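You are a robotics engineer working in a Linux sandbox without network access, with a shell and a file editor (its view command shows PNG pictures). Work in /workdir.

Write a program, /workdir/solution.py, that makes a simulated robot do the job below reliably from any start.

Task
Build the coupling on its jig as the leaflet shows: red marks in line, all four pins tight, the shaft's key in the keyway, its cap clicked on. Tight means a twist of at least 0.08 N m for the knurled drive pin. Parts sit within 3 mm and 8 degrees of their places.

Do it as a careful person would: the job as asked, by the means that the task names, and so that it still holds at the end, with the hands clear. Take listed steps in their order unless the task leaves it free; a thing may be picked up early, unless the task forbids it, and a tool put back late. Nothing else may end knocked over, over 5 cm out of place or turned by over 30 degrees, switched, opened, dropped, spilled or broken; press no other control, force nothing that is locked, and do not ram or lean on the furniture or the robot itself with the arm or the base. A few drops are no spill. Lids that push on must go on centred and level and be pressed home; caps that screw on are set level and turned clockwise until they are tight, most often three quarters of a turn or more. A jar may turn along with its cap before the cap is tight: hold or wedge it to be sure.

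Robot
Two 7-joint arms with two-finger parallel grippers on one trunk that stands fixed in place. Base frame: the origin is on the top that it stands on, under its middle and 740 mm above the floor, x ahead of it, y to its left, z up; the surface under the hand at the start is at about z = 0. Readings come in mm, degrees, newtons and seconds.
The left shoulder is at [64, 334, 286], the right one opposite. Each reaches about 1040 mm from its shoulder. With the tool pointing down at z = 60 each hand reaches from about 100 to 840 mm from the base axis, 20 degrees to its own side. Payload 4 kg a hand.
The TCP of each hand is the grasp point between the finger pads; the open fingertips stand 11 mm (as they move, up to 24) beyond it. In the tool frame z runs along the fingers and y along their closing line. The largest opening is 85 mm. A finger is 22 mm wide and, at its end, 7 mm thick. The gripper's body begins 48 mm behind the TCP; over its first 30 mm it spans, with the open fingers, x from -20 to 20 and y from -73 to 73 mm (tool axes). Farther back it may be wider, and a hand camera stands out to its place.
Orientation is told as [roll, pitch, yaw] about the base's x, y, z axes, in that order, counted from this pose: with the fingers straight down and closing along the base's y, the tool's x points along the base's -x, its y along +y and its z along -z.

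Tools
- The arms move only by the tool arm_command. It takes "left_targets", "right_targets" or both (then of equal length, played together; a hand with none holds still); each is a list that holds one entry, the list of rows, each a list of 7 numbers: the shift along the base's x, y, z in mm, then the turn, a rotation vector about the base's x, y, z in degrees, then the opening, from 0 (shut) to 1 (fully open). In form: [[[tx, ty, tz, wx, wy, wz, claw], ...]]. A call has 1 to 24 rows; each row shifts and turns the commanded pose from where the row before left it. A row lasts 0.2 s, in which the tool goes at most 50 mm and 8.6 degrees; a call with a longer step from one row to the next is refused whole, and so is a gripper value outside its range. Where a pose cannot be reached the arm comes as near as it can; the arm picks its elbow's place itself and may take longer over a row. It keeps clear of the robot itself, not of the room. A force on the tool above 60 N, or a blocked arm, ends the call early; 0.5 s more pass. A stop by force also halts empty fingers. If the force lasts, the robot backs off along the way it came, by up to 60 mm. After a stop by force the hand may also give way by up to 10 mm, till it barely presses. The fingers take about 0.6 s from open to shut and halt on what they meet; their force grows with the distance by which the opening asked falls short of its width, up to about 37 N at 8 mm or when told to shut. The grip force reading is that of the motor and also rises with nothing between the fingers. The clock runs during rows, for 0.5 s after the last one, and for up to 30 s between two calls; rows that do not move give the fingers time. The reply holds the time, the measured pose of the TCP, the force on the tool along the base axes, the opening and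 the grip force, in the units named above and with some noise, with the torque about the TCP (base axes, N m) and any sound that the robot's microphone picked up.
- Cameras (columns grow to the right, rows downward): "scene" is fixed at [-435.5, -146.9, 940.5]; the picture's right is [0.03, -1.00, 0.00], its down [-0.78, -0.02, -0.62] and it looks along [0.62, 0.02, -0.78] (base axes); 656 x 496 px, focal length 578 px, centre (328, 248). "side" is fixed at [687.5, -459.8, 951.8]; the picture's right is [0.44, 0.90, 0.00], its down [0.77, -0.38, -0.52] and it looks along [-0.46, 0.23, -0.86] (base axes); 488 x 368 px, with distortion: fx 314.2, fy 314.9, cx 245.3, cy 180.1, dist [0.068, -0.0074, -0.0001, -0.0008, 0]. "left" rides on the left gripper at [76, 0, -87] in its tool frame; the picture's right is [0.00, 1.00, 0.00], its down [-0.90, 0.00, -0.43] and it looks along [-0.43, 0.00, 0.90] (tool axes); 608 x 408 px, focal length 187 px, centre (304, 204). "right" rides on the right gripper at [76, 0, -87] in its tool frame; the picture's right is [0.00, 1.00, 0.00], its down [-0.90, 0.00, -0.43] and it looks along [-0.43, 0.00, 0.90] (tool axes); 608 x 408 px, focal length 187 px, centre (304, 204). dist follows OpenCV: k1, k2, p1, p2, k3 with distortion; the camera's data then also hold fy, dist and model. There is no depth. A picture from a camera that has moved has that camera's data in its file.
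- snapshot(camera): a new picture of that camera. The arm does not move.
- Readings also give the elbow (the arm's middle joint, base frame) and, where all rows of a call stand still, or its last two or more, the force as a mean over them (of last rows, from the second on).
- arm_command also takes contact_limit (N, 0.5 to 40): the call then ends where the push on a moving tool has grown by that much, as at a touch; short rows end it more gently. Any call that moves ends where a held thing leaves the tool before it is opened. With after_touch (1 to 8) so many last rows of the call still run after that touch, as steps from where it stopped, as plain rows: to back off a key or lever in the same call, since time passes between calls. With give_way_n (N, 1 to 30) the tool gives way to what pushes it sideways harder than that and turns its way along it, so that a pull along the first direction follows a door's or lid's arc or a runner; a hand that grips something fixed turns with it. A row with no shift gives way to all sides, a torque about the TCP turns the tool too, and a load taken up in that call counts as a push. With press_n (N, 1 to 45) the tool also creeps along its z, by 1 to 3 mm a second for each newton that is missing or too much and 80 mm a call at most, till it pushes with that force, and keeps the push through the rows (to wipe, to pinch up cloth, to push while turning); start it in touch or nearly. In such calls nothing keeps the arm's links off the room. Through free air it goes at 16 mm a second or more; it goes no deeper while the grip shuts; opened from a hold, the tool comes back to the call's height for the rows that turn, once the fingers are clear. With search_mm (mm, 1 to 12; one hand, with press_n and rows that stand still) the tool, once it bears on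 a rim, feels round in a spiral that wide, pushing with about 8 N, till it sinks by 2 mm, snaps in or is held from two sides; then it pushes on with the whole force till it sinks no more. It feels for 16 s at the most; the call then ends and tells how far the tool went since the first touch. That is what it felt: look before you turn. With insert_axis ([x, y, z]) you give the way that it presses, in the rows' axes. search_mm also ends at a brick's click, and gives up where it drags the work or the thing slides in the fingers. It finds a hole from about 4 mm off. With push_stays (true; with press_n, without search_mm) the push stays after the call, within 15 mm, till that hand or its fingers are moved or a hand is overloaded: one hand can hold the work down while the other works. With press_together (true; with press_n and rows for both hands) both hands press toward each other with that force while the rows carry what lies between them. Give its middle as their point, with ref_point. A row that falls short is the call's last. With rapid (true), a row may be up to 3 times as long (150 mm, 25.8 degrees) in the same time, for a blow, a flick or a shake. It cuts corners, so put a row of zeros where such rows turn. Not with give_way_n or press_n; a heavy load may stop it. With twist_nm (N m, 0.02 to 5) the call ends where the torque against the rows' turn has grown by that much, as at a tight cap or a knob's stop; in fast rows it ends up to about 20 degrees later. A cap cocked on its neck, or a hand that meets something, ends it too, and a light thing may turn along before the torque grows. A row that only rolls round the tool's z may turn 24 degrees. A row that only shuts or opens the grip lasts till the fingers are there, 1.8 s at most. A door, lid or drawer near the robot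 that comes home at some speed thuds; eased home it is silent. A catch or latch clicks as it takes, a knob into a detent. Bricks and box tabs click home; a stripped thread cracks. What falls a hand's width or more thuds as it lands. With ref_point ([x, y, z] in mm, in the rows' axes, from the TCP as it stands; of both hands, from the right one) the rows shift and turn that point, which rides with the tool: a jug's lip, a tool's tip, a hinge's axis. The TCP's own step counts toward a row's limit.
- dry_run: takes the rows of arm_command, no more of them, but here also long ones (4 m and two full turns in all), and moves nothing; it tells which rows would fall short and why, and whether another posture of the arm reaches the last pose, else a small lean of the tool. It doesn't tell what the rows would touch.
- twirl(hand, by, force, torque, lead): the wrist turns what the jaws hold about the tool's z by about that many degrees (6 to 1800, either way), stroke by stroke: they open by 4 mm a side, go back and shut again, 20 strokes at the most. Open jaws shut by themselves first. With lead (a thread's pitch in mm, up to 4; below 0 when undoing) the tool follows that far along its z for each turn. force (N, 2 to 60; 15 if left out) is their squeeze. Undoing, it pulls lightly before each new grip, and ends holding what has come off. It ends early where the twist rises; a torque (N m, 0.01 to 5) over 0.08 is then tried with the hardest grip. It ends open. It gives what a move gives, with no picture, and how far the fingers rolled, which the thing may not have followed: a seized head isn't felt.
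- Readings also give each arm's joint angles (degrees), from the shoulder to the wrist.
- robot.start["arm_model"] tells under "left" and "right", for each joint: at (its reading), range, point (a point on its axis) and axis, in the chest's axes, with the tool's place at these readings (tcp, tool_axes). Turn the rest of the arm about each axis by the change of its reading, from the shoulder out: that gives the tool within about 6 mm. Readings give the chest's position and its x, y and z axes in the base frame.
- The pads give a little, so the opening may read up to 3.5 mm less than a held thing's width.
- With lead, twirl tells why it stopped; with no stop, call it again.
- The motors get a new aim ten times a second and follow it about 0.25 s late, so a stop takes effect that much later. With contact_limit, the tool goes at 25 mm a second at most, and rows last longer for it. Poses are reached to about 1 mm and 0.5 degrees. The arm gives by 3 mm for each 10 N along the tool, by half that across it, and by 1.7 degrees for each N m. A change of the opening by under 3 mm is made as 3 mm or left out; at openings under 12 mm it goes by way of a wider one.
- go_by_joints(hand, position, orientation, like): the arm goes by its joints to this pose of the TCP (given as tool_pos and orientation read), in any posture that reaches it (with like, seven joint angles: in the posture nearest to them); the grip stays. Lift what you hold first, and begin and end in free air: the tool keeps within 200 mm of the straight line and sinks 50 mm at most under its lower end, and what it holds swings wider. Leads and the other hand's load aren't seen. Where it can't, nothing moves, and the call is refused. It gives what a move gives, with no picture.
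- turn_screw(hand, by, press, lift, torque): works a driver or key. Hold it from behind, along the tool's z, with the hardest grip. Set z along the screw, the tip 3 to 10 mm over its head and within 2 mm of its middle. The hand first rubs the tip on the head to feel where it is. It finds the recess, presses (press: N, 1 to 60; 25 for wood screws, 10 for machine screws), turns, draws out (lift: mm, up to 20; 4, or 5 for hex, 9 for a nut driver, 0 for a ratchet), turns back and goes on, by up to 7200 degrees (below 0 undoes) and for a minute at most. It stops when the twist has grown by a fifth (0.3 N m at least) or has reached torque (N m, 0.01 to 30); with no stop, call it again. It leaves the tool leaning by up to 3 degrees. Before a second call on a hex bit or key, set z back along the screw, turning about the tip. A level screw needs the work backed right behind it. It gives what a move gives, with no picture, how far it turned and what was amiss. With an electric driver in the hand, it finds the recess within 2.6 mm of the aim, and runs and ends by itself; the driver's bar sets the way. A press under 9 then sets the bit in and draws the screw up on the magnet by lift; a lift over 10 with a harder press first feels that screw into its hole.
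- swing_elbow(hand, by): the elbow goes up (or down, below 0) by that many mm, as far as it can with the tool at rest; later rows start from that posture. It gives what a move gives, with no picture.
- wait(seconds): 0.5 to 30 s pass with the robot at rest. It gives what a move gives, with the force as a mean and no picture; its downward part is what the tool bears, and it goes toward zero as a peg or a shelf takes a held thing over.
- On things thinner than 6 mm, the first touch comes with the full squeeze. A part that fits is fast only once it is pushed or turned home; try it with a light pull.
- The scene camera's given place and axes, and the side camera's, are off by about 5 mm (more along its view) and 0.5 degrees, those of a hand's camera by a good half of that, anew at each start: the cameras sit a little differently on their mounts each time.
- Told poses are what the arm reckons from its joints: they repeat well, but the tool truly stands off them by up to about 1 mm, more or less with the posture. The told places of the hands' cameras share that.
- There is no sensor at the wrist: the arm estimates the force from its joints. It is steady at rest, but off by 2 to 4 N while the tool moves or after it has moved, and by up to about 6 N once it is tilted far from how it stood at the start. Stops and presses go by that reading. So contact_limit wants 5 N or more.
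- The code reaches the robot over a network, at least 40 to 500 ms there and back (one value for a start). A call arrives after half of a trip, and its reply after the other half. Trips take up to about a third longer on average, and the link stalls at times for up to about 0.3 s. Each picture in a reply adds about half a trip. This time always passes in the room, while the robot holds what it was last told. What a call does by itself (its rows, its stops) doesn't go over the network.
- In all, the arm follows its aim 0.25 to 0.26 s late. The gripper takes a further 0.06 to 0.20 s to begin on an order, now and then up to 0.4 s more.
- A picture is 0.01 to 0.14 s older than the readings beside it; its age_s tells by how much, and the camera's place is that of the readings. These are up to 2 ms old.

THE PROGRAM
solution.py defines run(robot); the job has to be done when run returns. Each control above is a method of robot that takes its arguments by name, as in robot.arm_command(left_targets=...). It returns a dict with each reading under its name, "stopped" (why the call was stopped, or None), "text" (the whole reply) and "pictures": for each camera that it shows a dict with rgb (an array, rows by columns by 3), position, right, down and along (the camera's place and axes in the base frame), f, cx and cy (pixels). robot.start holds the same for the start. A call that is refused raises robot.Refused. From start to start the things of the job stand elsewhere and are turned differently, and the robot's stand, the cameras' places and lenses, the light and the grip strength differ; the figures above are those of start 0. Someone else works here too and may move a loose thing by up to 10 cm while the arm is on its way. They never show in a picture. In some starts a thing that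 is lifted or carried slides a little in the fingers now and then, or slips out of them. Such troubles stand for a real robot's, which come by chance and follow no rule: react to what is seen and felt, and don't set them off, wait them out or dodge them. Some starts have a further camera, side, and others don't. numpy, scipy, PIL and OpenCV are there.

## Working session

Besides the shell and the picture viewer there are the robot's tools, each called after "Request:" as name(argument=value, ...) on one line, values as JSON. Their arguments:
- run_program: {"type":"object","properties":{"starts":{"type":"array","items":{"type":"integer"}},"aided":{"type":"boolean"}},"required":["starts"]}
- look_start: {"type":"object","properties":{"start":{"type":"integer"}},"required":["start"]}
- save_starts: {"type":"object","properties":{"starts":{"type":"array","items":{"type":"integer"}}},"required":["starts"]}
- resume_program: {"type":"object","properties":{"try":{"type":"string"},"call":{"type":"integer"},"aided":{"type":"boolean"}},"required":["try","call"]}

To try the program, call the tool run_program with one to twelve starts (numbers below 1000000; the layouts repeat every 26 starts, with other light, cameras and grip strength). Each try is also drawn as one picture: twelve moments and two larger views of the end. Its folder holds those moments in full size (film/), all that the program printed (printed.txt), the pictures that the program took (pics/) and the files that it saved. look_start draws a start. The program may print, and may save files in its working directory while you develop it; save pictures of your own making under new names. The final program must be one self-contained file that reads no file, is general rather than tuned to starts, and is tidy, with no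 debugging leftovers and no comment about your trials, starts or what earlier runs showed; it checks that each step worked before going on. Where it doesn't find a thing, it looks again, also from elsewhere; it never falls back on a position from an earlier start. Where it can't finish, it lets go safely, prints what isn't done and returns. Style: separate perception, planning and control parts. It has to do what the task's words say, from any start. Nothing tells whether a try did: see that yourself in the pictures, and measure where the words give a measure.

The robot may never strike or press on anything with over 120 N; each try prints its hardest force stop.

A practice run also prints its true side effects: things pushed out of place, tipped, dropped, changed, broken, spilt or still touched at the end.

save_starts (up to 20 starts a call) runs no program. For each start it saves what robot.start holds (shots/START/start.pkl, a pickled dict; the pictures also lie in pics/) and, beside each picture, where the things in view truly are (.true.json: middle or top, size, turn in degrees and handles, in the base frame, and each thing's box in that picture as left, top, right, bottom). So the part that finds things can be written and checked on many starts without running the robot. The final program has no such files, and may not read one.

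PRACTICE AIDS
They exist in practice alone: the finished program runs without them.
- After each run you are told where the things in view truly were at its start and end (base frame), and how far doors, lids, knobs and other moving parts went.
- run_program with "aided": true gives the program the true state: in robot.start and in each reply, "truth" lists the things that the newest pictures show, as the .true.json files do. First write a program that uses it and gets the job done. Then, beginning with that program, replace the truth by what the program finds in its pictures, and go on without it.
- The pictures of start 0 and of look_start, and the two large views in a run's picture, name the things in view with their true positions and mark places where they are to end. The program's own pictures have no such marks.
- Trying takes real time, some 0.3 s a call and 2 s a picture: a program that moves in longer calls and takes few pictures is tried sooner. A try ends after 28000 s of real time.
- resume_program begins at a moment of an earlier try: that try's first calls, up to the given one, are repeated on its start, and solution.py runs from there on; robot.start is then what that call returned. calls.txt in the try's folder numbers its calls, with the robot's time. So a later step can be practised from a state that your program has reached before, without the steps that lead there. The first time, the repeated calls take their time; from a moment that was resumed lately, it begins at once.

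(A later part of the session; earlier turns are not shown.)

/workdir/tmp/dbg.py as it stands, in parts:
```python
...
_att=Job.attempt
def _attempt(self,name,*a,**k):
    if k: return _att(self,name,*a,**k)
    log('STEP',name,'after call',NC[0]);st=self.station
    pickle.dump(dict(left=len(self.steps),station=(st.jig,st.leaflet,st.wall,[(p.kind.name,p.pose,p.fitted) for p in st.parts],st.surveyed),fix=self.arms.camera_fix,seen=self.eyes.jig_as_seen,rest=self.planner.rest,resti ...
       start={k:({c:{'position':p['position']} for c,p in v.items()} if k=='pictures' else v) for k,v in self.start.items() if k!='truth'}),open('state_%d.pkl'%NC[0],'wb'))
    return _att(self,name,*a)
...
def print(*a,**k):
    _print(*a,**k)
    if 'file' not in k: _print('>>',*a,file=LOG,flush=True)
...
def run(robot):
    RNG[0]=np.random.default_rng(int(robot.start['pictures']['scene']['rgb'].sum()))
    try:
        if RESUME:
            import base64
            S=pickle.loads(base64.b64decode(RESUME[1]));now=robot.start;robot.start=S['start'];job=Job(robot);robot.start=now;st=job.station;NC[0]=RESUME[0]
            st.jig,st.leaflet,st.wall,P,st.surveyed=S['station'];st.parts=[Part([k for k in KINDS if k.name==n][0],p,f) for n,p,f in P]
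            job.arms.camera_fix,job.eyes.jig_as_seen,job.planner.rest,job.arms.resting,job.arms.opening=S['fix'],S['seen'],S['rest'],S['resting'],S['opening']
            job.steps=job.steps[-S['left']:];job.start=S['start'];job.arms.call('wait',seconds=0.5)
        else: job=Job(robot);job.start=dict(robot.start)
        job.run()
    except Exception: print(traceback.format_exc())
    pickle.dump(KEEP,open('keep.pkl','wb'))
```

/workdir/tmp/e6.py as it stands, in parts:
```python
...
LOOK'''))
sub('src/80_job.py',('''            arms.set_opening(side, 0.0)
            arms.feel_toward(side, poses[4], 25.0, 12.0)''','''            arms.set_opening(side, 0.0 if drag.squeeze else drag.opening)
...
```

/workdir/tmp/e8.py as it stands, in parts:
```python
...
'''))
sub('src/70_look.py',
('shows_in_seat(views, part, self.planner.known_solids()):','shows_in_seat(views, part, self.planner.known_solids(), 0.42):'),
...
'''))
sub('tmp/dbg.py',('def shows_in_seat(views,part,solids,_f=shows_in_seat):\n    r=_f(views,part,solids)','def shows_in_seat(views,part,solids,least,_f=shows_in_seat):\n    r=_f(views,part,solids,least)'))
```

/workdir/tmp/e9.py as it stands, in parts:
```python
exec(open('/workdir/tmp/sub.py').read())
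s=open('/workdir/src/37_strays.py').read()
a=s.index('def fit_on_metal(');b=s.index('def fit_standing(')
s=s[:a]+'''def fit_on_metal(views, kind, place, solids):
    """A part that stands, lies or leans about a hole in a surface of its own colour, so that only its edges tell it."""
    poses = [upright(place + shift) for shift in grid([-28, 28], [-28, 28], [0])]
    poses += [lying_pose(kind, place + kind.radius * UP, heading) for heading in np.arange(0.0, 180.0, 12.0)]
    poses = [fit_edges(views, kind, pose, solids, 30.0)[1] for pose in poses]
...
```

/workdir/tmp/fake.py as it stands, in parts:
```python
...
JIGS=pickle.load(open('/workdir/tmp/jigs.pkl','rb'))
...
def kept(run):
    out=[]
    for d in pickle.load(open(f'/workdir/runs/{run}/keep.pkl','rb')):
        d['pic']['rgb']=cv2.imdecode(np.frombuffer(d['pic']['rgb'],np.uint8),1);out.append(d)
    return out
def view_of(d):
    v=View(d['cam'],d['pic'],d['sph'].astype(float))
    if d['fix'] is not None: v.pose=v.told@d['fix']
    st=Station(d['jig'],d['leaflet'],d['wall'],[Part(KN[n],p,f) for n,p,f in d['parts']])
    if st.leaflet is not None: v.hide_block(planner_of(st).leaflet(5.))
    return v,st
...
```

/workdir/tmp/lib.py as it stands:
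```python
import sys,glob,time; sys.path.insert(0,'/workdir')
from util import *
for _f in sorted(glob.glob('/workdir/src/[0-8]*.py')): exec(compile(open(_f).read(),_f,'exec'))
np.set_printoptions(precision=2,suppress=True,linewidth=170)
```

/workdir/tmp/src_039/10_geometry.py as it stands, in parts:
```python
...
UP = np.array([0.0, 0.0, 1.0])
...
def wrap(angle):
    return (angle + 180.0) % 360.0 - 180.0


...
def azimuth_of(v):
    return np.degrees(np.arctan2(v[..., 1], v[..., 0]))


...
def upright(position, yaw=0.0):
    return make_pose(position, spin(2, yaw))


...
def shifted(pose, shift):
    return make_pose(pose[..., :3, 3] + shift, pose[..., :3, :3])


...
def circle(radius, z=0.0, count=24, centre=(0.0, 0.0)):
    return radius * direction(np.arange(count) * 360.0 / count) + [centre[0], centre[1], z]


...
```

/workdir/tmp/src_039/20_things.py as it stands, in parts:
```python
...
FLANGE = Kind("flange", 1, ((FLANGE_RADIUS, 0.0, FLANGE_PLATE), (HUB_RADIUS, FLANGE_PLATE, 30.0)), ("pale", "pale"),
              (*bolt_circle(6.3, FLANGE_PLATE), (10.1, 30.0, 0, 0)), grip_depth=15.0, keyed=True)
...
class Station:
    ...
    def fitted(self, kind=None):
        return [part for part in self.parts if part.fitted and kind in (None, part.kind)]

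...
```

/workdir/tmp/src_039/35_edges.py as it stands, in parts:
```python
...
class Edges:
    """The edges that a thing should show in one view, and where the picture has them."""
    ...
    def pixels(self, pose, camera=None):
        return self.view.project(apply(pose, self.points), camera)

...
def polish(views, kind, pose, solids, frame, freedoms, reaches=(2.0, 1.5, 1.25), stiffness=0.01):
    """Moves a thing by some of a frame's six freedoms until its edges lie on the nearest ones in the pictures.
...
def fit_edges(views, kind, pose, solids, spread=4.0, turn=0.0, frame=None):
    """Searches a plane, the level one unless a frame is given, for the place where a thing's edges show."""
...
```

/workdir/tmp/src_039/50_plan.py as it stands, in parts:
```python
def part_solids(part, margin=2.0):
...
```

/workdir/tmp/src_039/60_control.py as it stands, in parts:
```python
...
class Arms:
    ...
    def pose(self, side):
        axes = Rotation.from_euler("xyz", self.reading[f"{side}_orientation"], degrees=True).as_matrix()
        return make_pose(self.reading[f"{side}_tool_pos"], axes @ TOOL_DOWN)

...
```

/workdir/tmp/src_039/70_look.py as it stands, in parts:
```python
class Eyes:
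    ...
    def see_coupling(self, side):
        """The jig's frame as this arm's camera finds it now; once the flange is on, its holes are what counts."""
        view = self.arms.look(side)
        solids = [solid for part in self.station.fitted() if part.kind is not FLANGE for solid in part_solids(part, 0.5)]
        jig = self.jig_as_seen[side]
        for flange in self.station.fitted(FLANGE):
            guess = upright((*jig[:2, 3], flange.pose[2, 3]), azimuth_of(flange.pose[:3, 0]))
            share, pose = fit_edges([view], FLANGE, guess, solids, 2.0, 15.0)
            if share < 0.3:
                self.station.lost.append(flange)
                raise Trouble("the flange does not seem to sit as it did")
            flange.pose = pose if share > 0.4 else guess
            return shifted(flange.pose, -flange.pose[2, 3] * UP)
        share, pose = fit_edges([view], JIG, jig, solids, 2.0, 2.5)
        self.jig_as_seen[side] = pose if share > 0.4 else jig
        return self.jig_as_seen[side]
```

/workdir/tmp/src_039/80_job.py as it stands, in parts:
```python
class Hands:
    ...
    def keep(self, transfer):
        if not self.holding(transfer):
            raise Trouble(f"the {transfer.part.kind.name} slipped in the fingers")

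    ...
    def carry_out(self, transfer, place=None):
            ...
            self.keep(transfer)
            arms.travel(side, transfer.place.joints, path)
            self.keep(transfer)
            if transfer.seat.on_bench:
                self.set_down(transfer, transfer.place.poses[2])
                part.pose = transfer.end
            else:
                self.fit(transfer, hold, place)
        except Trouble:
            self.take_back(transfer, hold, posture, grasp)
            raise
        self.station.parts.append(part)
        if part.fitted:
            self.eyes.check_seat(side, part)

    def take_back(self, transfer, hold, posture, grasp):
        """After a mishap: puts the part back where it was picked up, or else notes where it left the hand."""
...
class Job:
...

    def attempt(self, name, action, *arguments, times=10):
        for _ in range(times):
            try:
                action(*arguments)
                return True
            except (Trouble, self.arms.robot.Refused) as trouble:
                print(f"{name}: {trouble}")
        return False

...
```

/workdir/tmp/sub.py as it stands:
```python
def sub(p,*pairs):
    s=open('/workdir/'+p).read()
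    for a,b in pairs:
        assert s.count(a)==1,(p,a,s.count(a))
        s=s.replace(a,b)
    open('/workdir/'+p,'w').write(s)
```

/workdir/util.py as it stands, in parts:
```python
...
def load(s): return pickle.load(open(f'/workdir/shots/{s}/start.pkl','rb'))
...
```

```bash
cd /workdir && grep -n -B12 -A6 'does not seem to sit' runs/039_start17/log.txt | cut -c1-200; grep -n -B14 -A3 'no clear way to carry' runs/039_start22/log.txt | cut -c1-200; grep -n -B12 -A3 'did not get hold' runs/039_start[12]/log.txt | cut -c1-220
```

```text
558-   474 1321.8 <genexpr> go_by r  [195.7, 9.2, 155.4] [1.1, 1.5, -2.0] 17.2 
559-   475 1323.1 <genexpr> go_by r  [183.1, 84.3, 154.5] [1.8, -0.4, -2.5] 17.2 
560-   476 look right see_coupling
561-   477 1324.7 carry_out wait r {'seconds': 0.5} [183.7, 84.0, 154.6] [1.7, 0.3, -1.8] 17.2 
562-   478 1331.8 <genexpr> go_by r  [210.5, 27.6, 155.1] [1.8, 1.4, -2.3] 17.2 
563-   479 1333.2 <genexpr> go_by r  [224.7, -24.1, 100.0] [1.6, 2.0, -1.3] 17.2 
564-   480 1338.2 <genexpr> go_by r  [240.2, -9.0, 57.5] [1.9, 1.4, 0.1] 17.2 
565-   481 1342.8 <genexpr> go_by r  [253.2, -8.6, 49.0] [0.3, -0.1, 0.1] 17.2 
566-   482 1344.3 move arm_c r {'contact_limit': 7.0} [253.7, -8.8, 40.7] [-0.1, 1.9, 1.2] 17.2 
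567-   483 1346.8 move arm_c r {'contact_limit': 6.0} [254.1, -8.3, 28.8] [-0.9, 0.4, 4.5] 17.2 
568-   484 1348.1 set_opening arm_c r  [254.3, -8.0, 28.1] [-0.2, 0.5, 0.4] 26.4 
569-   485 1349.7 move arm_c r  [263.1, 8.1, 75.0] [1.3, 2.8, 0.2] 26.4 
570:>> put in pin 1: the flange does not seem to sit as it did
571-   486 1354.4 <genexpr> go_by r  [239.1, 51.1, 203.1] [-2.3, 0.5, 1.0] 26.4 
572-   487 1357.6 <genexpr> go_by r  [229.3, 129.7, 186.1] [0.8, 1.5, 0.8] 26.4 
573-   488 look right look_from
574-   489 1362.5 <genexpr> go_by r  [200.3, 158.0, 186.4] [1.6, 2.1, -0.8] 26.4 
575-   490 look right look_from
576-   491 1367.4 <genexpr> go_by r  [172.2, 130.0, 186.9] [-1.0, 4.1, -1.1] 26.4 
1185-   1019 3185.4 <genexpr> go_by r  [103.0, -192.1, 447.8] [-0.7, -0.4, 0.4] 40.0 
1186-   1020 3189.8 <genexpr> go_by r  [-163.2, -259.4, 331.5] [-0.3, -0.3, 0.0] 40.0 
1187-   1021 3195.7 <genexpr> go_by r  [-257.1, -102.8, 306.2] [-0.7, -2.2, -1.4] 40.0 
1188-   1022 3201.6 <genexpr> go_by r  [-295.3, 107.9, 346.7] [-1.1, -1.5, -0.8] 40.0 
1189-   1023 3203.7 <genexpr> go_by r  [-43.9, 117.1, 60.9] [-0.1, -0.9, -1.9] 40.0 
1190-   1024 look right confirm
1191-     refine shaft 0.58 err [-1.  2.  1.] tilt 90/90
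1192-   1025 3205.6 move arm_c r  [-24.1, 107.0, 44.8] [-0.6, -1.0, -1.4] 40.0 
1193-   1026 3206.8 move arm_c r  [-22.5, 107.9, 43.9] [-0.6, -1.3, -1.4] 40.0 
1194-   1027 3209.2 move arm_c r {'contact_limit': 7.0} [-0.7, 98.3, 27.5] [-1.2, -0.8, -0.8] 40.0 
1195-   1028 3210.5 move arm_c r  [0.1, 99.0, 26.3] [-1.2, -1.1, -1.1] 40.0 
1196-   1029 3211.9 set_opening arm_c r  [-0.0, 98.9, 26.2] [-1.6, -1.2, -1.0] 19.6 
1197-   1030 3243.2 set_opening arm_c r  [-0.1, 99.0, 27.3] [-1.5, -1.0, -0.9] 29.2 
1198-   1031 3244.9 move arm_c r  [-38.4, 114.4, 56.0] [-0.7, 0.1, -1.4] 28.9 
1199:>> put in the shaft, key in the keyway: no clear way to carry the shaft
1200-TRANSFER shaft [46. 81. 10.] right stage 55 55 20.0 40.0 15.9 [ 140.1   74.5   43.9   61.    -2.9   93.4 -128.8] [ 13.5  53.1   0.  128.9 108.5 -54.3   2.3]
1201-   1032 3254.0 set_opening arm_c r  [-38.4, 114.3, 55.9] [-0.7, 0.1, -1.3] 40.0 
1202-   1033 3254.9 <genexpr> go_by r  [-45.7, 116.8, 61.2] [-0.5, -0.8, -1.0] 40.0 
runs/039_start1/log.txt-94-TRANSFER bush [259.2 -73.2  12. ] right  0 0 22.0 42.0 1.8 [  52.    22.3    0.   126.     0.    31.7 -119.5] [  65.6   28.5    0.   108.4    0.    43.1 -148.2]
runs/039_start1/log.txt-95-   85 265.6 set_opening arm_c r  [198.8, 51.6, 176.3] [-1.1, 0.1, -0.3] 41.6 
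runs/039_start1/log.txt-96-   86 267.9 <genexpr> go_by r  [259.7, -73.8, 98.6] [0.1, 2.0, 0.2] 41.6 
runs/039_start1/log.txt-97-   87 look right confirm
runs/039_start1/log.txt-98-     refine bush 0.82 err [-0.8  1.1  0. ] tilt 0/0
runs/039_start1/log.txt-99-   88 269.9 move arm_c r  [258.9, -72.6, 67.4] [-0.2, 0.3, 1.9] 41.6 
runs/039_start1/log.txt-100-   89 271.2 move arm_c r  [258.7, -72.7, 68.6] [0.0, -0.2, 2.5] 41.6 
runs/039_start1/log.txt-101-   90 273.7 move arm_c r {'contact_limit': 7.0} [259.8, -72.7, 38.7] [0.1, 0.7, 1.7] 41.6 
runs/039_start1/log.txt-102-   91 275.0 move arm_c r  [259.6, -72.7, 38.0] [0.2, 0.6, 1.2] 41.6 
runs/039_start1/log.txt-103-   92 276.5 set_opening arm_c r  [259.6, -72.7, 38.0] [0.2, 0.7, 1.2] 0.0 
runs/039_start1/log.txt-104-   93 278.0 set_opening arm_c r  [259.6, -72.7, 38.0] [0.3, 0.6, 1.1] 42.0 
runs/039_start1/log.txt-105-   94 279.9 move arm_c r  [259.2, -73.3, 98.5] [-1.1, -0.7, -2.4] 42.0 
runs/039_start1/log.txt:106:>> put in bush 2: the hand did not get hold of the bush
runs/039_start1/log.txt-107-TRANSFER bush [259.2 -72.9  12. ] right  0 0 22.0 42.0 1.8 [ 52.   22.3   0.  125.9   0.   31.8 -89.5] [  65.6   28.5    0.   108.4    0.    43.1 -118.2]
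runs/039_start1/log.txt-108-   95 283.9 set_opening arm_c r  [259.3, -73.2, 98.4] [-1.1, -0.8, -2.4] 42.0 
runs/039_start1/log.txt-109-   96 286.3 <genexpr> go_by r  [259.3, -72.9, 98.4] [0.9, 0.5, 2.3] 42.0 
--
runs/039_start2/log.txt-252-TRANSFER spacer [209.4 268.6   5. ] right  0 0 42.0 62.0 2.6 [ 75.9  53.3   0.   63.9   0.   62.9 -98.4] [ 72.9  34.7   0.   95.1   0.   50.2 -65.1]
runs/039_start2/log.txt-253-   221 636.1 set_opening arm_c r  [200.3, 101.6, 186.4] [-1.3, -1.4, -0.4] 62.0 
runs/039_start2/log.txt-254-   222 639.7 <genexpr> go_by r  [209.3, 268.4, 83.8] [0.0, -2.1, -1.0] 62.0 
runs/039_start2/log.txt-255-   223 look right confirm
runs/039_start2/log.txt-256-     refine spacer 0.85 err [ 1.  -0.1  0. ] tilt 0/0
runs/039_start2/log.txt-257-   224 641.8 move arm_c r  [210.2, 268.9, 55.1] [-0.3, -2.6, -0.5] 62.0 
runs/039_start2/log.txt-258-   225 643.2 move arm_c r  [209.8, 269.1, 54.7] [-0.4, -1.7, -1.0] 62.0 
runs/039_start2/log.txt-259-   226 645.8 move arm_c r {'contact_limit': 7.0} [210.2, 269.2, 24.2] [-0.7, -3.3, 0.3] 62.0 
runs/039_start2/log.txt-260-   227 647.2 move arm_c r  [209.6, 268.4, 24.2] [-1.9, -2.5, 0.7] 62.0 
runs/039_start2/log.txt-261-   228 649.1 set_opening arm_c r  [209.6, 268.3, 23.9] [-1.5, -1.4, -0.1] 0.0 
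runs/039_start2/log.txt-262-   229 650.8 set_opening arm_c r  [209.6, 268.3, 24.2] [-1.0, -2.5, 0.1] 62.0 
runs/039_start2/log.txt-263-   230 652.8 move arm_c r  [210.1, 269.6, 84.5] [-0.6, -1.2, -2.6] 62.0 
runs/039_start2/log.txt:264:>> put on the spacer: the hand did not get hold of the spacer
runs/039_start2/log.txt-265-TRANSFER spacer [210.  268.9   5. ] right  0 0 42.0 62.0 2.5 [ 75.8  53.3   0.   63.8   0.   62.9 -68.3] [ 72.9  34.7   0.   95.1   0.   50.2 -65.1]
runs/039_start2/log.txt-266-   231 655.7 set_opening arm_c r  [210.0, 269.4, 84.2] [-0.7, -1.1, -2.5] 62.0 
runs/039_start2/log.txt-267-   232 658.1 <genexpr> go_by r  [209.9, 268.8, 84.1] [0.3, -1.3, -1.1] 62.0 
```

```bash
cd /workdir && cat tmp/fake.py | head -60; sed -n '576,600p' runs/039_start17/log.txt | cut -c1-170 | grep -v go_by; grep -n 'in hand' runs/039_start17/log.txt | cut -c1-150
```

```text
exec(open('/workdir/tmp/lib.py').read())
JIGS=pickle.load(open('/workdir/tmp/jigs.pkl','rb'))
NAMES={'buffer bush':BUSH,'centring spigot':SPIGOT,'bronze spacer':SPACER,'coupling flange':FLANGE,'keyed shaft':SHAFT,'shaft cap':CAP,'knurled drive pin':PIN}
def true_parts(T,n=None):
    out=[]
    for t in T:
        k=NAMES.get(t['name'])
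        if not k: continue
        c=np.array(t['centre'],float)
        if t['tilt']>45:
            P=lying_pose(k,c,t['yaw'] if n is None else pickle.load(open('/workdir/tmp/ph.pkl','rb'))[n,tuple(c)],90-t['tilt'])
            if t['tilt']==90:P[2,3]=k.radius
        else: P=upright(c-UP*k.length/2,t['yaw']-90)
        out.append(Part(k,P))
    return out
class Fake:
    class Refused(Exception): pass
    def __init__(s,n):
        s.start=load(n);s.r=dict(s.start);s.m={k:ArmModel(s.start,k) for k in SIDES};s.calls=0
    def set(s,side,q):
        T=s.m[side].forward(q);s.r=dict(s.r)
        s.r[side+'_joint angles']=q.tolist();s.r[side+'_tool_pos']=T[:3,3].tolist();s.r[side+'_orientation']=Rotation.from_matrix(T[:3,:3]@TOOL_DOWN).as_euler('xyz',degrees=True).tolist();s.calls+=1
        return s.r
    def go_by_joints(s,hand,position,orientation,like):
        s.r['time_s']+=1.2+np.abs(np.subtract(like,s.r[hand+'_joint angles'])).max()/20
        return s.set(hand,np.array(like))
def world(n):
    R=Fake(n);st=Station();st.jig,st.leaflet=JIGS[n];st.wall=528.
    pl=Planner(R.start,st);ar=Arms(R,pl);pl.choose_rest();return R,st,pl,ar
DATA={0:'007',14:'007',3:'008',6:'008',9:'008',17:'008',22:'008',24:'008'}
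def data(n):
    out,jig,leaf,wall,fix,T=pickle.load(open(f'/workdir/runs/{DATA[n]}_start{n}/out.pkl','rb'))
    st=Station(jig,leaf,wall);V=[]
    for tag,cam,pic,sph,q in out:
        v=View(cam,pic,sph);v.pose=v.told@fix.get(cam,np.eye(4));v.hide_block(planner_of(st).leaflet(5.));v.tag=tag;V.append(v)
    return st,V,T
def crop(v,X,half=36,scale=4,g=.7):
    u=v.project(np.array([X],float))[0];M=np.array([[1/scale,0,u[0]-half],[0,1/scale,u[1]-half]])
    im=cv2.warpAffine(v.rgb,M,(2*half*scale,2*half*scale),flags=cv2.INTER_CUBIC|cv2.WARP_INVERSE_MAP)
    return gamma(np.clip(im,0,255),g).copy(),lambda P:(P-(u-half))*scale
def data2(n):
    st,V,T=data(n)
    import os
    f=f'/workdir/tmp/fix{n}.pkl'
    if not os.path.exists(f): pickle.dump({side:calibrate_camera([v for v in V if v.tag=='survey' and v.name==side][:7],st.jig)[0] for side in SIDES},open(f,'wb'))
    F=pickle.load(open(f,'rb'))
    for v in V: v.pose=v.told@F.get(v.name,np.eye(4))
    return st,V,T
KN={k.name:k for k in KINDS}
def kept(run):
    out=[]
    for d in pickle.load(open(f'/workdir/runs/{run}/keep.pkl','rb')):
        d['pic']['rgb']=cv2.imdecode(np.frombuffer(d['pic']['rgb'],np.uint8),1);out.append(d)
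    return out
def view_of(d):
    v=View(d['cam'],d['pic'],d['sph'].astype(float))
    if d['fix'] is not None: v.pose=v.told@d['fix']
    st=Station(d['jig'],d['leaflet'],d['wall'],[Part(KN[n],p,f) for n,p,f in d['parts']])
    if st.leaflet is not None: v.hide_block(planner_of(st).leaflet(5.))
    return v,st
   492 look right look_from
   494 look right look_from
     seat flange 0.54 True err [ 0.8 -0.8  0.3] tilt 0/0 yaw 3
     refine flange 0.61 err [ 1.3 -0.5  0.3] tilt 0/0 yaw 1
>> The flange was found again.
TRANSFER pin [283.   29.5   8.5] left  35 -55 17.0 37.0 5.1 [  87.9   39.8    0.   112.5   40.1   52.8 -148.5] [77.6 47.4  0.  91.4 10.1 95.5  8.1]
   495 1392.5 set_opening arm_c l  [-65.0, 676.7, 447.9] [0.9, -0.7, 0.1] 36.8 
   501 look left confirm
     refine pin 0.49 err [ 0.6  0.7 -0.5] tilt 90/90
     refine pin 0.48 err [ 0.6  0.8 -0.5] tilt 90/90
   502 1416.8 move arm_c l  [242.9, 11.0, 52.9] [0.2, -0.3, 2.1] 36.8 
   503 1418.1 move arm_c l  [243.3, 9.5, 53.2] [0.9, -0.6, 2.3] 36.8 
   504 1420.6 move arm_c l {'contact_limit': 7.0} [258.5, 18.7, 28.2] [0.4, -1.1, 0.6] 36.8 
   505 1422.3 set_opening arm_c l  [258.5, 18.7, 28.2] [0.3, -0.9, 0.9] 17.2 
   506 1429.8 move arm_c l  [257.8, 17.3, 48.1] [0.8, -0.2, 0.7] 17.2 
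105:     in hand err [ 1.7 -0.5  0.3] tilt 0/0 base [200.7 129.1] -179.9
192:     in hand err [0.8 0.2 0.1] tilt 0/1 base [200.5 129.4] 179.8
222:     in hand err [ 0.8 -0.4 -0.3] tilt 0/0 base [200.5 129.6] -179.9
251:     in hand err [ 0.1  0.  -0. ] tilt 0/1 base [200.3 129.8] -179.6
363:     in hand err [ 0.4  0.5 -0.4] tilt 0/180 base [200.9 129.2] -179.9
443:     in hand no truth base [200.8 129.2] 179.9
476:     in hand err [-0.7  0.5  4.4] tilt 0/0 yaw 0 base [199.7 129.9] 179.9
603:     in hand err [-0.9  0.2 -0.4] tilt 0/1 base [199.9 129.7] -178.0
695:     in hand err [-0.1  0.2 -1.5] tilt 0/1 base [199.5 131.4] -178.7
742:     in hand err [ 1.   0.5 -1.5] tilt 0/1 base [199.7 129.9] -178.7
793:     in hand err [-0.5  1.5 -1.9] tilt 0/0 base [201.8 131. ] 179.6
1037:     in hand err [ 1.2 -0.7 -0.7] tilt 0/0 yaw 1 base [201.  129.3] 178.1
1083:     in hand err [ 0.7 -0.5 -0.8] tilt 0/1 base [201.4 129.7] 178.2
```

```bash
cd /workdir && cat tmp/stray.py | head -40; cat > tmp/t80.py <<'E'
exec(open('/workdir/tmp/fake.py').read())
K=kept('039_start17');d=[k for k in K if k['n']==476][0];v,st=view_of(d)
fl=st.fitted(FLANGE)[0];print(fl.pose[:3,3],azimuth_of(fl.pose[:3,0]))
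solids=[s for p in st.fitted() if p.kind is not FLANGE for s in part_solids(p,.5)]
for sp in (2.,4.):
    print(sp,fit_edges([v],FLANGE,fl.pose,solids,sp,15.)[0])
im=np.clip(v.rgb,0,255).astype(np.uint8);im=cv2.resize(im,None,fx=2,fy=2,interpolation=cv2.INTER_CUBIC)
e=Edges(v,FLANGE,fl.pose,solids);print(len(e.points))
for p in e.pixels(fl.pose): cv2.circle(im,tuple(np.int32(p*2+.5)),1,(0,255,0),-1)
cv2.imwrite('tmp/a.png',im[150:700,300:950,::-1])
E
python3 tmp/t80.py
```

```text
exec(open('/workdir/tmp/fake.py').read())
def overlay(views,part,count=6,half=30,scale=3):
    ims=[]
    for v in views[:count]:
        px=v.lens[0,0]/np.linalg.norm(part.middle-v.pose[:3,3]);h=int(px*(np.hypot(part.kind.radius,part.kind.length/2)+8));sc=max(1,round(90/h))
        im,f=crop(v,part.middle,h,sc,.8);pts,_=outline(part.kind,apply(np.linalg.inv(part.pose),[v.pose[:3,3]])[0])
        for u in f(v.project(apply(part.pose,pts))): cv2.circle(im,tuple(np.round(u).astype(int)),1 if sc>2 else 0,(0,255,0),-1)
        ims.append(cv2.resize(im,(170,170),interpolation=cv2.INTER_AREA))
    while len(ims)<count: ims.append(ims[0]*0)
    return np.hstack(ims)
[199.75 130.2   72.3 ] -177.3152662065356
2.0 0.2756598240469208
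4.0 0.2777777777777778
341
```

View /workdir/tmp/a.png

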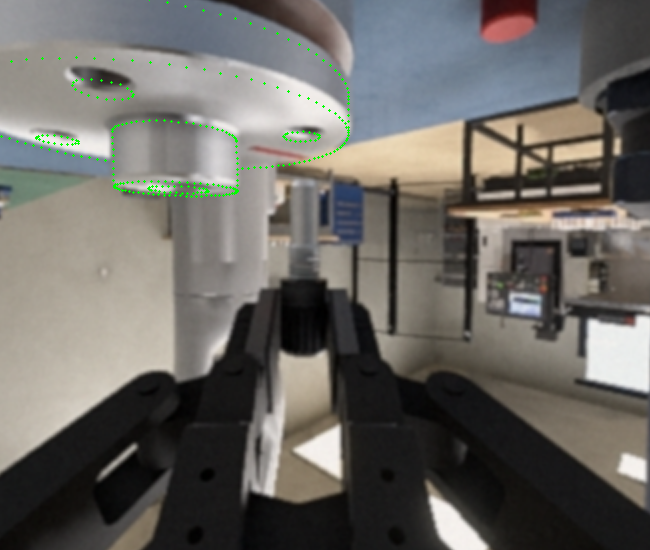

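```bash
cd /workdir && cat > tmp/t81.py <<'E'
exec(open('/workdir/tmp/fake.py').read())
import glob,os
rows=[]
for f in sorted(glob.glob('runs/03[2-9]_*/keep.pkl')):
    run=f.split('/')[1]
    for d in pickle.load(open(f,'rb')):
        if d['by']!='see_coupling' or not any(n=='flange' and ft for n,p,ft in d['parts']): continue
        d['pic']['rgb']=cv2.imdecode(np.frombuffer(d['pic']['rgb'],np.uint8),1)
        v,st=view_of(d);fl=st.fitted(FLANGE)[0]
        solids=[s for p in st.fitted() if p.kind is not FLANGE for s in part_solids(p,.5)]
        s,p=fit_edges([v],FLANGE,fl.pose,solids,2.,15.)
        s2,p2=polish([v],FLANGE,p,solids,upright(p[:3,3]),[0,1,2,5],(2.5,2.0,1.25))
        rows.append((s,s2,*(p2[:3,3]-p[:3,3]),v.pose[2,3],run,d['n']))
rows.sort()
print(len(rows))
for r in rows[:25]: print('%.2f %.2f d %.1f %.1f %.1f camz %.0f %s %d'%r)
A=np.array([r[:6] for r in rows]);print(np.percentile(A[:,0],[1,5,25,50]),np.percentile(A[:,1],[1,5,25,50]),A[:,2:5].std(0),A[:,4].mean())
E
time python3 tmp/t81.py
```

```text
197
0.28 0.47 d -1.2 1.7 -1.4 camz 119 039_start17 476
0.31 0.46 d -0.1 1.6 -1.0 camz 116 038_start8 449
0.35 0.46 d 0.3 1.4 -0.7 camz 118 033_start59 295
0.35 0.44 d -1.0 1.5 -0.8 camz 119 033_start59 324
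0.36 0.41 d -1.6 0.6 -0.8 camz 117 038_start10 474
0.36 0.43 d 0.2 1.2 -0.6 camz 115 033_start56 316
0.36 0.55 d 0.6 -1.9 -1.2 camz 144 033_start61 341
0.37 0.42 d 0.4 2.2 -1.1 camz 117 032_start57 258
0.37 0.44 d 0.8 -0.8 -0.7 camz 117 032_start57 367
0.39 0.48 d 1.4 1.1 0.7 camz 118 039_start17 626
0.39 0.51 d 1.0 2.0 1.1 camz 118 038_start24 645
0.39 0.48 d 0.7 -0.6 -0.6 camz 118 033_start61 384
0.39 0.49 d 0.5 -1.1 -0.7 camz 115 033_start56 495
0.39 0.52 d -0.1 -1.3 0.6 camz 116 034_start74 449
0.39 0.48 d 0.5 -2.0 -0.9 camz 116 034_start75 348
0.41 0.53 d -1.1 1.3 -0.7 camz 118 034_start74 480
0.42 0.44 d 0.2 -0.4 -0.3 camz 114 037_start96 374
0.42 0.52 d -1.1 0.9 -0.7 camz 117 039_start22 434
0.42 0.48 d 0.0 -0.5 -0.2 camz 118 038_start10 520
0.42 0.48 d 1.7 1.3 0.7 camz 117 034_start74 529
0.43 0.59 d 1.3 -0.8 -1.1 camz 144 034_start72 420
0.43 0.45 d 0.8 1.0 0.5 camz 118 038_start1 381
0.43 0.75 d 1.2 -0.1 -2.1 camz 254 034_start74 585
0.43 0.43 d -0.5 0.1 -0.3 camz 115 032_start62 294
0.44 0.48 d -0.1 -0.6 -0.6 camz 143 038_start15 631
[0.35 0.39 0.49 0.58] [0.43 0.45 0.51 0.59] [0.48 0.69 0.53] -0.39573813405275426
real	0m44.344s
user	0m41.746s
sys	0m2.049s
```

```bash
cd /workdir && cat > tmp/t82.py <<'E'
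exec(open('/workdir/tmp/fake.py').read())
import glob,os
rows=[]
for f in sorted(glob.glob('runs/03[2-9]_*/keep.pkl')):
    run=f.split('/')[1];n=int(run.split('start')[1])
    true=np.array(JIGS[n%26][0][:2,3]) if n%26 in JIGS else None
    R=[]
    for d in pickle.load(open(f,'rb')):
        if d['by']!='see_coupling' or not any(n=='flange' and ft for n,p,ft in d['parts']): continue
        d['pic']['rgb']=cv2.imdecode(np.frombuffer(d['pic']['rgb'],np.uint8),1)
        v,st=view_of(d);fl=st.fitted(FLANGE)[0]
        solids=[s for p in st.fitted() if p.kind is not FLANGE for s in part_solids(p,.5)]
        s,p=fit_edges([v],FLANGE,fl.pose,solids,2.,15.)
        s2,p2=polish([v],FLANGE,p,solids,upright(p[:3,3]),[0,1,2,5],(2.5,2.0,1.25))
        R.append((s,s2,*p[:2,3],*p2[:2,3],v.pose[2,3],*st.jig[:2,3],azimuth_of(p[:3,0])-azimuth_of(st.jig[:3,0]),azimuth_of(p2[:3,0])-azimuth_of(st.jig[:3,0])))
    rows+=R
A=np.array(rows);pickle.dump(A,open('tmp/a82.pkl','wb'))
C=np.array([(200,80),(200,130),(150,180),(332.3,-261.6)])
print(np.unique(np.round(A[:,7:9]/10)*10,axis=0))
for lo,hi in((0,130),(130,170),(170,400)):
    m=(A[:,6]>lo)&(A[:,6]<=hi)
    e1=np.linalg.norm(A[m,2:4]-A[m,7:9],axis=1);e2=np.linalg.norm(A[m,4:6]-A[m,7:9],axis=1)
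    print(lo,hi,m.sum(),'fixed z',np.percentile(e1,[50,90,100]).round(2),'free z',np.percentile(e2,[50,90,100]).round(2),'yaw',wrap(A[m,9]).std().round(2),wrap(A[m,10]).std().round(2))
E
time python3 tmp/t82.py
```

```text
[[ 150.  180.]
 [ 200. -170.]
 [ 200.   80.]
 [ 200.  130.]
 [ 250. -220.]
 [ 250.   80.]
 [ 250.  180.]
 [ 260. -190.]
 [ 330. -260.]]
0 130 42 fixed z [1.77 2.93 3.58] free z [1.16 2.04 2.45] yaw 1.94 2.02
130 170 61 fixed z [1.24 2.15 4.33] free z [0.87 1.91 2.55] yaw 1.08 0.99
170 400 94 fixed z [0.58 1.95 3.11] free z [0.51 1.41 2.41] yaw 1.94 1.85
real	0m37.790s
user	0m36.455s
sys	0m1.511s
```

```bash
cd /workdir && cat > tmp/e1.py <<'E'
exec(open('/workdir/tmp/sub.py').read())
sub('src/70_look.py',
('''            share, pose = fit_edges([view], FLANGE, guess, solids, 2.0, 15.0)
            if share < 0.3:
''','''            _, pose = fit_edges([view], FLANGE, guess, solids, 2.0, 15.0)
            share, pose = polish([view], FLANGE, pose, solids, upright(pose[:3, 3]), [0, 1, 2, 5], (2.5, 2.0, 1.25))
            if share < 0.3:
'''),
('''            flange.pose = pose if share > 0.4 else guess
''','''            flange.pose = shifted(pose, (guess[2, 3] - pose[2, 3]) * UP) if share > 0.4 else guess
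'''))
sub('src/80_job.py',
('''        except Trouble:
            self.take_back(transfer, hold, posture, grasp)
''','''        except Exception:
            self.take_back(transfer, hold, posture, grasp)
'''),
('''            except (Trouble, self.arms.robot.Refused) as trouble:
''','''            except Exception as trouble:
'''),
('''    def attempt(self, name, action, *arguments, times=10):
''','''    def attempt(self, name, action, *arguments, times=10):
        """Tries an action until it works, and says each time what went wrong; tells whether it did work."""
'''))
sub('tmp/dbg.py',
('''    if k: return _att(self,name,*a,**k)
''','''    def traced(f):
        def g(*x):
            try: return f(*x)
            except Trouble: raise
            except Exception: print(traceback.format_exc());raise
        return g
    a=(traced(a[0]),*a[1:])
    if k: return _att(self,name,*a,**k)
'''))
E
python3 tmp/e1.py && ./build.sh && python3 tmp/names.py && ./build.sh tmp/dbg.py
```

```text
undefined {}
unused []
long []
```

Request:
run_program(starts=[82,83,84,85,86,87])

```text
start 82: the program ran to its end; ended at 2985 s after 950 calls; force stops 0; side effects: none; picture: runs/040_start82/film.png
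truly, at the start (base frame, mm): buffer bush middle [111.0, -101.0, 12.0], turned 67.0 degrees; buffer bush middle [374.0, -535.0, 12.0], turned -130.0 degrees; buffer bush middle [135.0, -350.0, 12.0], turned -80.0 degrees; buffer bush middle [337.0, -191.0, 12.0], turned 41.0 degrees; centring spigot middle [44.0, -184.0, 17.0], turned 142.0 degrees; bronze spacer middle [221.0, 88.0, 5.0], turned -30.0 degrees; coupling flange middle [305.0, 273.0, 15.0], turned -57.0 degrees; keyed shaft middle [129.0, -213.0, 38.0], turned 83.0 degrees; shaft cap middle [273.0, 5.0, 9.0], turned -131.0 degrees; knurled drive pin middle [345.0, -276.0, 9.0], turned -68.0 degrees; knurled drive pin middle [270.0, -472.0, 9.0], turned -22.0 degrees; knurled drive pin middle [468.0, -395.0, 9.0], turned -32.0 degrees; knurled drive pin middle [322.0, -402.0, 9.0], turned -153.0 degrees; leaflet middle [506.0, -81.0, 133.0], turned -91.0 degrees
truly, at the end (base frame, mm): buffer bush middle [281.0, -251.0, 58.0], turned -15.0 degrees; buffer bush middle [281.0, -189.0, 58.0], turned -45.0 degrees; buffer bush middle [219.0, -189.0, 58.0], turned -136.0 degrees; buffer bush middle [219.0, -251.0, 58.0], turned 15.0 degrees; centring spigot middle [250.0, -220.0, 63.0], turned -172.0 degrees; bronze spacer middle [250.0, -220.0, 67.0], turned -60.0 degrees; coupling flange middle [250.0, -220.0, 87.0], turned -89.0 degrees; keyed shaft middle [248.0, -220.0, 118.0], turned -89.0 degrees; shaft cap middle [250.0, -220.0, 150.0], turned -76.0 degrees; knurled drive pin middle [281.0, -251.0, 80.0], turned -55.0 degrees; knurled drive pin middle [218.0, -189.0, 80.0], turned -114.0 degrees; knurled drive pin middle [281.0, -189.0, 80.0], turned 82.0 degrees; knurled drive pin middle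 [219.0, -252.0, 80.0], turned -72.0 degrees
put in pin 2: the right arm was stopped on its way: stopped (right hand): the held thing left the tool; the commanded pose is now the measured one
The pin was found again.
put in pin 2: the right arm was stopped on its way: stopped (right hand): the held thing left the tool; the commanded pose is now the measured one
The pin was found again.
put in pin 3: the left arm was stopped on its way: stopped (left hand): the held thing left the tool; the commanded pose is now the measured one
The pin was found again.
click on the cap: the left arm was stopped on its way: stopped (left hand): the held thing left the tool; the commanded pose is now the measured one
The cap was found again.
click on the cap: the hand did not get hold of the cap
The cap was found again.
click on the cap: the cap is not where it was
The cap was found again.
The coupling is built.

start 83: the program ran to its end; ended at 2136 s after 603 calls; force stops 0; side effects: none; picture: runs/040_start83/film.png
truly, at the start (base frame, mm): buffer bush middle [569.0, -534.0, 12.0], turned -2.0 degrees; buffer bush middle [261.0, -157.0, 12.0], turned -165.0 degrees; buffer bush middle [317.0, -403.0, 12.0], turned 162.0 degrees; buffer bush middle [622.0, -432.0, 12.0], turned -171.0 degrees; centring spigot middle [82.0, -188.0, 17.0], turned 5.0 degrees; bronze spacer middle [381.0, -150.0, 5.0], turned 132.0 degrees; coupling flange middle [213.0, -9.0, 15.0], turned -121.0 degrees; keyed shaft middle [441.0, -189.0, 38.0], turned 119.0 degrees; shaft cap middle [163.0, -323.0, 9.0], turned 167.0 degrees; knurled drive pin middle [570.0, -376.0, 9.0], turned -124.0 degrees; knurled drive pin middle [482.0, -283.0, 9.0], turned 157.0 degrees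; knurled drive pin middle [406.0, -464.0, 9.0], turned 107.0 degrees; knurled drive pin middle [541.0, -447.0, 9.0], turned -53.0 degrees; leaflet middle [560.0, -126.0, 133.0], turned -46.0 degrees
truly, at the end (base frame, mm): buffer bush middle [376.0, -261.0, 58.0], turned 30.0 degrees; buffer bush middle [289.0, -262.0, 58.0], turned 179.0 degrees; buffer bush middle [332.0, -217.0, 58.0], turned 120.0 degrees; centring spigot middle [332.0, -262.0, 63.0], turned -10.0 degrees; bronze spacer middle [333.0, -262.0, 67.0], turned 72.0 degrees; coupling flange middle [333.0, -262.0, 87.0], turned -44.0 degrees; keyed shaft middle [332.0, -263.0, 118.0], turned -44.0 degrees; shaft cap middle [333.0, -262.0, 150.0], turned -161.0 degrees; knurled drive pin middle [333.0, -306.0, 80.0], turned -79.0 degrees; knurled drive pin middle [377.0, -261.0, 80.0], turned -43.0 degrees; knurled drive pin middle [289.0, -262.0, 80.0], turned 0.0 degrees; knurled drive pin middle [332.0, -218.0, 80.0], turned 135.0 degrees; buffer box middle [290.0, 346.0, 26.0], turned -37.0 degrees
The coupling is built.

start 84: the program ran to its end; ended at 2217 s after 654 calls; force stops 0; side effects: none; picture: runs/040_start84/film.png
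truly, at the start (base frame, mm): buffer bush middle [264.0, -84.0, 12.0], turned 68.0 degrees; buffer bush middle [154.0, -100.0, 12.0], turned 38.0 degrees; buffer bush middle [130.0, -49.0, 12.0], turned -20.0 degrees; buffer bush middle [313.0, 85.0, 12.0], turned -10.0 degrees; centring spigot middle [143.0, 381.0, 17.0], turned -75.0 degrees; bronze spacer middle [334.0, 172.0, 5.0], turned 170.0 degrees; coupling flange middle [279.0, 659.0, 15.0], turned 94.0 degrees; keyed shaft middle [322.0, 389.0, 38.0], turned -133.0 degrees; shaft cap middle [300.0, 543.0, 9.0], turned 103.0 degrees; knurled drive pin middle [271.0, 74.0, 9.0], turned -158.0 degrees; knurled drive pin middle [-6.0, 105.0, 9.0], turned -166.0 degrees; knurled drive pin middle [139.0, 199.0, 9.0], turned -46.0 degrees; knurled drive pin middle [120.0, 110.0, 9.0], turned -70.0 degrees; leaflet middle [503.0, 169.0, 133.0], turned -90.0 degrees
truly, at the end (base frame, mm): buffer bush middle [282.0, 249.0, 58.0], turned 15.0 degrees; buffer bush middle [281.0, 311.0, 58.0], turned -15.0 degrees; buffer bush middle [219.0, 311.0, 58.0], turned -106.0 degrees; buffer bush middle [219.0, 249.0, 58.0], turned 46.0 degrees; centring spigot middle [250.0, 280.0, 63.0], turned -61.0 degrees; bronze spacer middle [250.0, 280.0, 67.0], turned 172.0 degrees; coupling flange middle [251.0, 280.0, 87.0], turned -90.0 degrees; keyed shaft middle [249.0, 280.0, 118.0], turned -89.0 degrees; shaft cap middle [251.0, 280.0, 150.0], turned 131.0 degrees; knurled drive pin middle [282.0, 249.0, 80.0], turned -53.0 degrees; knurled drive pin middle [220.0, 249.0, 80.0], turned -155.0 degrees; knurled drive pin middle [219.0, 311.0, 80.0], turned 142.0 degrees; knurled drive pin middle [282.0, 311.0, 80.0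], turned 96.0 degrees
The coupling is built.

start 85: the program ran to its end; ended at 4914 s after 1650 calls; force stops 0; side effects: none; picture: runs/040_start85/film.png
truly, at the start (base frame, mm): buffer bush middle [348.0, -275.0, 12.0], turned -92.0 degrees; buffer bush middle [198.0, -600.0, 12.0], turned -76.0 degrees; buffer bush middle [352.0, -136.0, 12.0], turned -180.0 degrees; buffer bush middle [356.0, -398.0, 12.0], turned -178.0 degrees; centring spigot middle [4.0, -77.0, 17.0], turned 90.0 degrees; bronze spacer middle [300.0, -64.0, 5.0], turned -80.0 degrees; coupling flange middle [420.0, 189.0, 15.0], turned -64.0 degrees; keyed shaft middle [250.0, -122.0, 38.0], turned -38.0 degrees; shaft cap middle [309.0, -127.0, 9.0], turned -53.0 degrees; knurled drive pin middle [145.0, -35.0, 9.0], turned 142.0 degrees; knurled drive pin middle [279.0, -374.0, 9.0], turned 124.0 degrees; knurled drive pin middle [400.0, -462.0, 9.0], turned 162.0 degrees; knurled drive pin middle [169.0, -277.0, 9.0], turned -109.0 degrees; leaflet middle [495.0, -201.0, 133.0], turned -93.0 degrees
truly, at the end (base frame, mm): buffer bush middle [281.0, -252.0, 58.0], turned -75.0 degrees; buffer bush middle [219.0, -189.0, 58.0], turned -30.0 degrees; buffer bush middle [219.0, -251.0, 58.0], turned -162.0 degrees; buffer bush middle [281.0, -189.0, 58.0], turned -147.0 degrees; centring spigot middle [-72.0, -109.0, 17.0], turned 90.0 degrees; bronze spacer middle [300.0, -64.0, 5.0], turned -80.0 degrees; coupling flange middle [420.0, 189.0, 15.0], turned -64.0 degrees; keyed shaft middle [250.0, -122.0, 38.0], turned -38.0 degrees; shaft cap middle [309.0, -127.0, 9.0], turned -53.0 degrees; knurled drive pin middle [145.0, -35.0, 9.0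], turned 142.0 degrees; knurled drive pin middle [279.0, -374.0, 9.0], turned 124.0 degrees; knurled drive pin middle [400.0, -462.0, 9.0], turned 162.0 degrees; knurled drive pin middle [317.0, 38.0, 9.0], turned -46.0 degrees
The spigot was found again.
The spigot was found again.
put in the spigot: the spigot is not where it was
The spigot was found again.
The spigot was found again.
put in the spigot: no way to bring a spigot to its place
The spigot was found again.
The spigot was found again.
The spigot was found again.
put in the spigot: the spigot is not where it was
The spigot was found again.
The spigot was found again.
put in the spigot: the hand did not get hold of the spigot
The spigot was found again.
put in the spigot: the spigot is not where it was
The spigot was found again.
The spigot was found again.
put in the spigot: the spigot is not where it was
The spigot was found again.
The spigot was found again.
The spigot was found again.
The spigot was found again.
The spigot was found again.
The spigot was found again.
put in the spigot: the hand did not get hold of the spigot
The spigot was found again.
The spigot was found again.
put in the spigot: no way to bring a spigot to its place
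The spigot was found again.
put in the spigot: no way to bring a spigot to its place
The spigot was found again.
The spigot was found again.
The spigot was found again.
The spigot was found again.
The spigot was found again.
put in the spigot: no way to bring a spigot to its place
Not done: put in the spigot; put on the spacer; put on the flange, red marks in line; put in pin 1; put in pin 2; put in pin 3; put in pin 4; tighten pin 1; tighten pin 2; tighten pin 3; tighten pin 4; put in the shaft, key in the keyway; click on the cap

start 86: the program ran to its end; ended at 2804 s after 842 calls; force stops 0; side effects: none; picture: runs/040_start86/film.png
truly, at the start (base frame, mm): buffer bush middle [428.0, -431.0, 12.0], turned -143.0 degrees; buffer bush middle [126.0, -117.0, 12.0], turned -103.0 degrees; buffer bush middle [351.0, -392.0, 12.0], turned 82.0 degrees; buffer bush middle [262.0, -552.0, 12.0], turned -50.0 degrees; centring spigot middle [168.0, -331.0, 17.0], turned 15.0 degrees; bronze spacer middle [402.0, -156.0, 5.0], turned 62.0 degrees; coupling flange middle [223.0, 204.0, 15.0], turned 84.0 degrees; keyed shaft middle [176.0, -245.0, 38.0], turned 53.0 degrees; shaft cap middle [109.0, -174.0, 9.0], turned -61.0 degrees; knurled drive pin middle [258.0, -44.0, 9.0], turned 172.0 degrees; knurled drive pin middle [277.0, -379.0, 9.0], turned -36.0 degrees; knurled drive pin middle [325.0, -455.0, 9.0], turned 118.0 degrees; knurled drive pin middle [378.0, -229.0, 9.0], turned 156.0 degrees; coupling carton middle [640.0, -740.0, 65.0], turned -93.0 degrees; leaflet middle [573.0, -304.0, 133.0], turned -86.0 degrees
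truly, at the end (base frame, mm): buffer bush middle [281.0, -250.0, 58.0], turned -105.0 degrees; buffer bush middle [281.0, -188.0, 58.0], turned -165.0 degrees; buffer bush middle [219.0, -189.0, 58.0], turned 15.0 degrees; centring spigot middle [250.0, -220.0, 63.0], turned -13.0 degrees; bronze spacer middle [250.0, -220.0, 67.0], turned 17.0 degrees; coupling flange middle [250.0, -220.0, 87.0], turned -90.0 degrees; keyed shaft middle [249.0, -220.0, 118.0], turned -89.0 degrees; shaft cap middle [250.0, -220.0, 150.0], turned -30.0 degrees; knurled drive pin middle [281.0, -188.0, 80.0], turned 51.0 degrees; knurled drive pin middle [219.0, -189.0, 80.0], turned 139.0 degrees; knurled drive pin middle [281.0, -251.0, 80.0], turned -17.0 degrees; knurled drive pin middle [219.0, -251.0, 80.0], turned -107.0 degrees; spot drill middle [340.0, 805.0, 48.0], turned 90.0 degrees
put in pin 1: the right arm was stopped on its way: stopped (right hand): the held thing left the tool; the commanded pose is now the measured one
The pin was found again.
put in pin 4: the pin slipped in the fingers
The pin was found again.
put in the shaft, key in the keyway: the shaft did not go in
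put in the shaft, key in the keyway: the shaft is not where it was
The shaft was found again.
The shaft was found again.
The coupling is built.

start 87: the program ran to its end; ended at 2312 s after 691 calls; force stops 0; side effects: none; picture: runs/040_start87/film.png
truly, at the start (base frame, mm): buffer bush middle [525.0, -381.0, 12.0], turned 65.0 degrees; buffer bush middle [554.0, -550.0, 12.0], turned -72.0 degrees; buffer bush middle [601.0, -489.0, 12.0], turned 51.0 degrees; buffer bush middle [313.0, -398.0, 12.0], turned 152.0 degrees; centring spigot middle [266.0, -141.0, 17.0], turned -9.0 degrees; bronze spacer middle [138.0, -286.0, 5.0], turned -120.0 degrees; coupling flange middle [176.0, 50.0, 15.0], turned 23.0 degrees; keyed shaft middle [84.0, -254.0, 38.0], turned 169.0 degrees; shaft cap middle [438.0, -154.0, 9.0], turned 167.0 degrees; knurled drive pin middle [475.0, -347.0, 9.0], turned 123.0 degrees; knurled drive pin middle [226.0, -344.0, 9.0], turned 96.0 degrees; knurled drive pin middle [469.0, -409.0, 9.0], turned 83.0 degrees; knurled drive pin middle [424.0, -294.0, 15.0], turned -65.0 degrees; leaflet middle [560.0, -85.0, 133.0], turned -46.0 degrees
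truly, at the end (base frame, mm): buffer bush middle [333.0, -305.0, 58.0], turned 149.0 degrees; buffer bush middle [376.0, -261.0, 58.0], turned 30.0 degrees; buffer bush middle [332.0, -217.0, 58.0], turned -180.0 degrees; buffer bush middle [288.0, -261.0, 58.0], turned 179.0 degrees; centring spigot middle [332.0, -261.0, 63.0], turned 35.0 degrees; bronze spacer middle [333.0, -262.0, 67.0], turned -133.0 degrees; coupling flange middle [333.0, -261.0, 87.0], turned -45.0 degrees; keyed shaft middle [331.0, -263.0, 118.0], turned -44.0 degrees; shaft cap middle [332.0, -262.0, 150.0], turned -175.0 degrees; knurled drive pin middle [332.0, -217.0, 80.0], turned 104.0 degrees; knurled drive pin middle [377.0, -261.0, 80.0], turned -17.0 degrees; knurled drive pin middle [289.0, -262.0, 80.0], turned -176.0 degrees; knurled drive pin middle [333.0, -305.0, 80.0], turned 87.0 degrees; buffer box middle [290.0, 346.0, 26.0], turned -37.0 degrees
make room: the pin is not where it was
The pin was found again.
The coupling is built.
```

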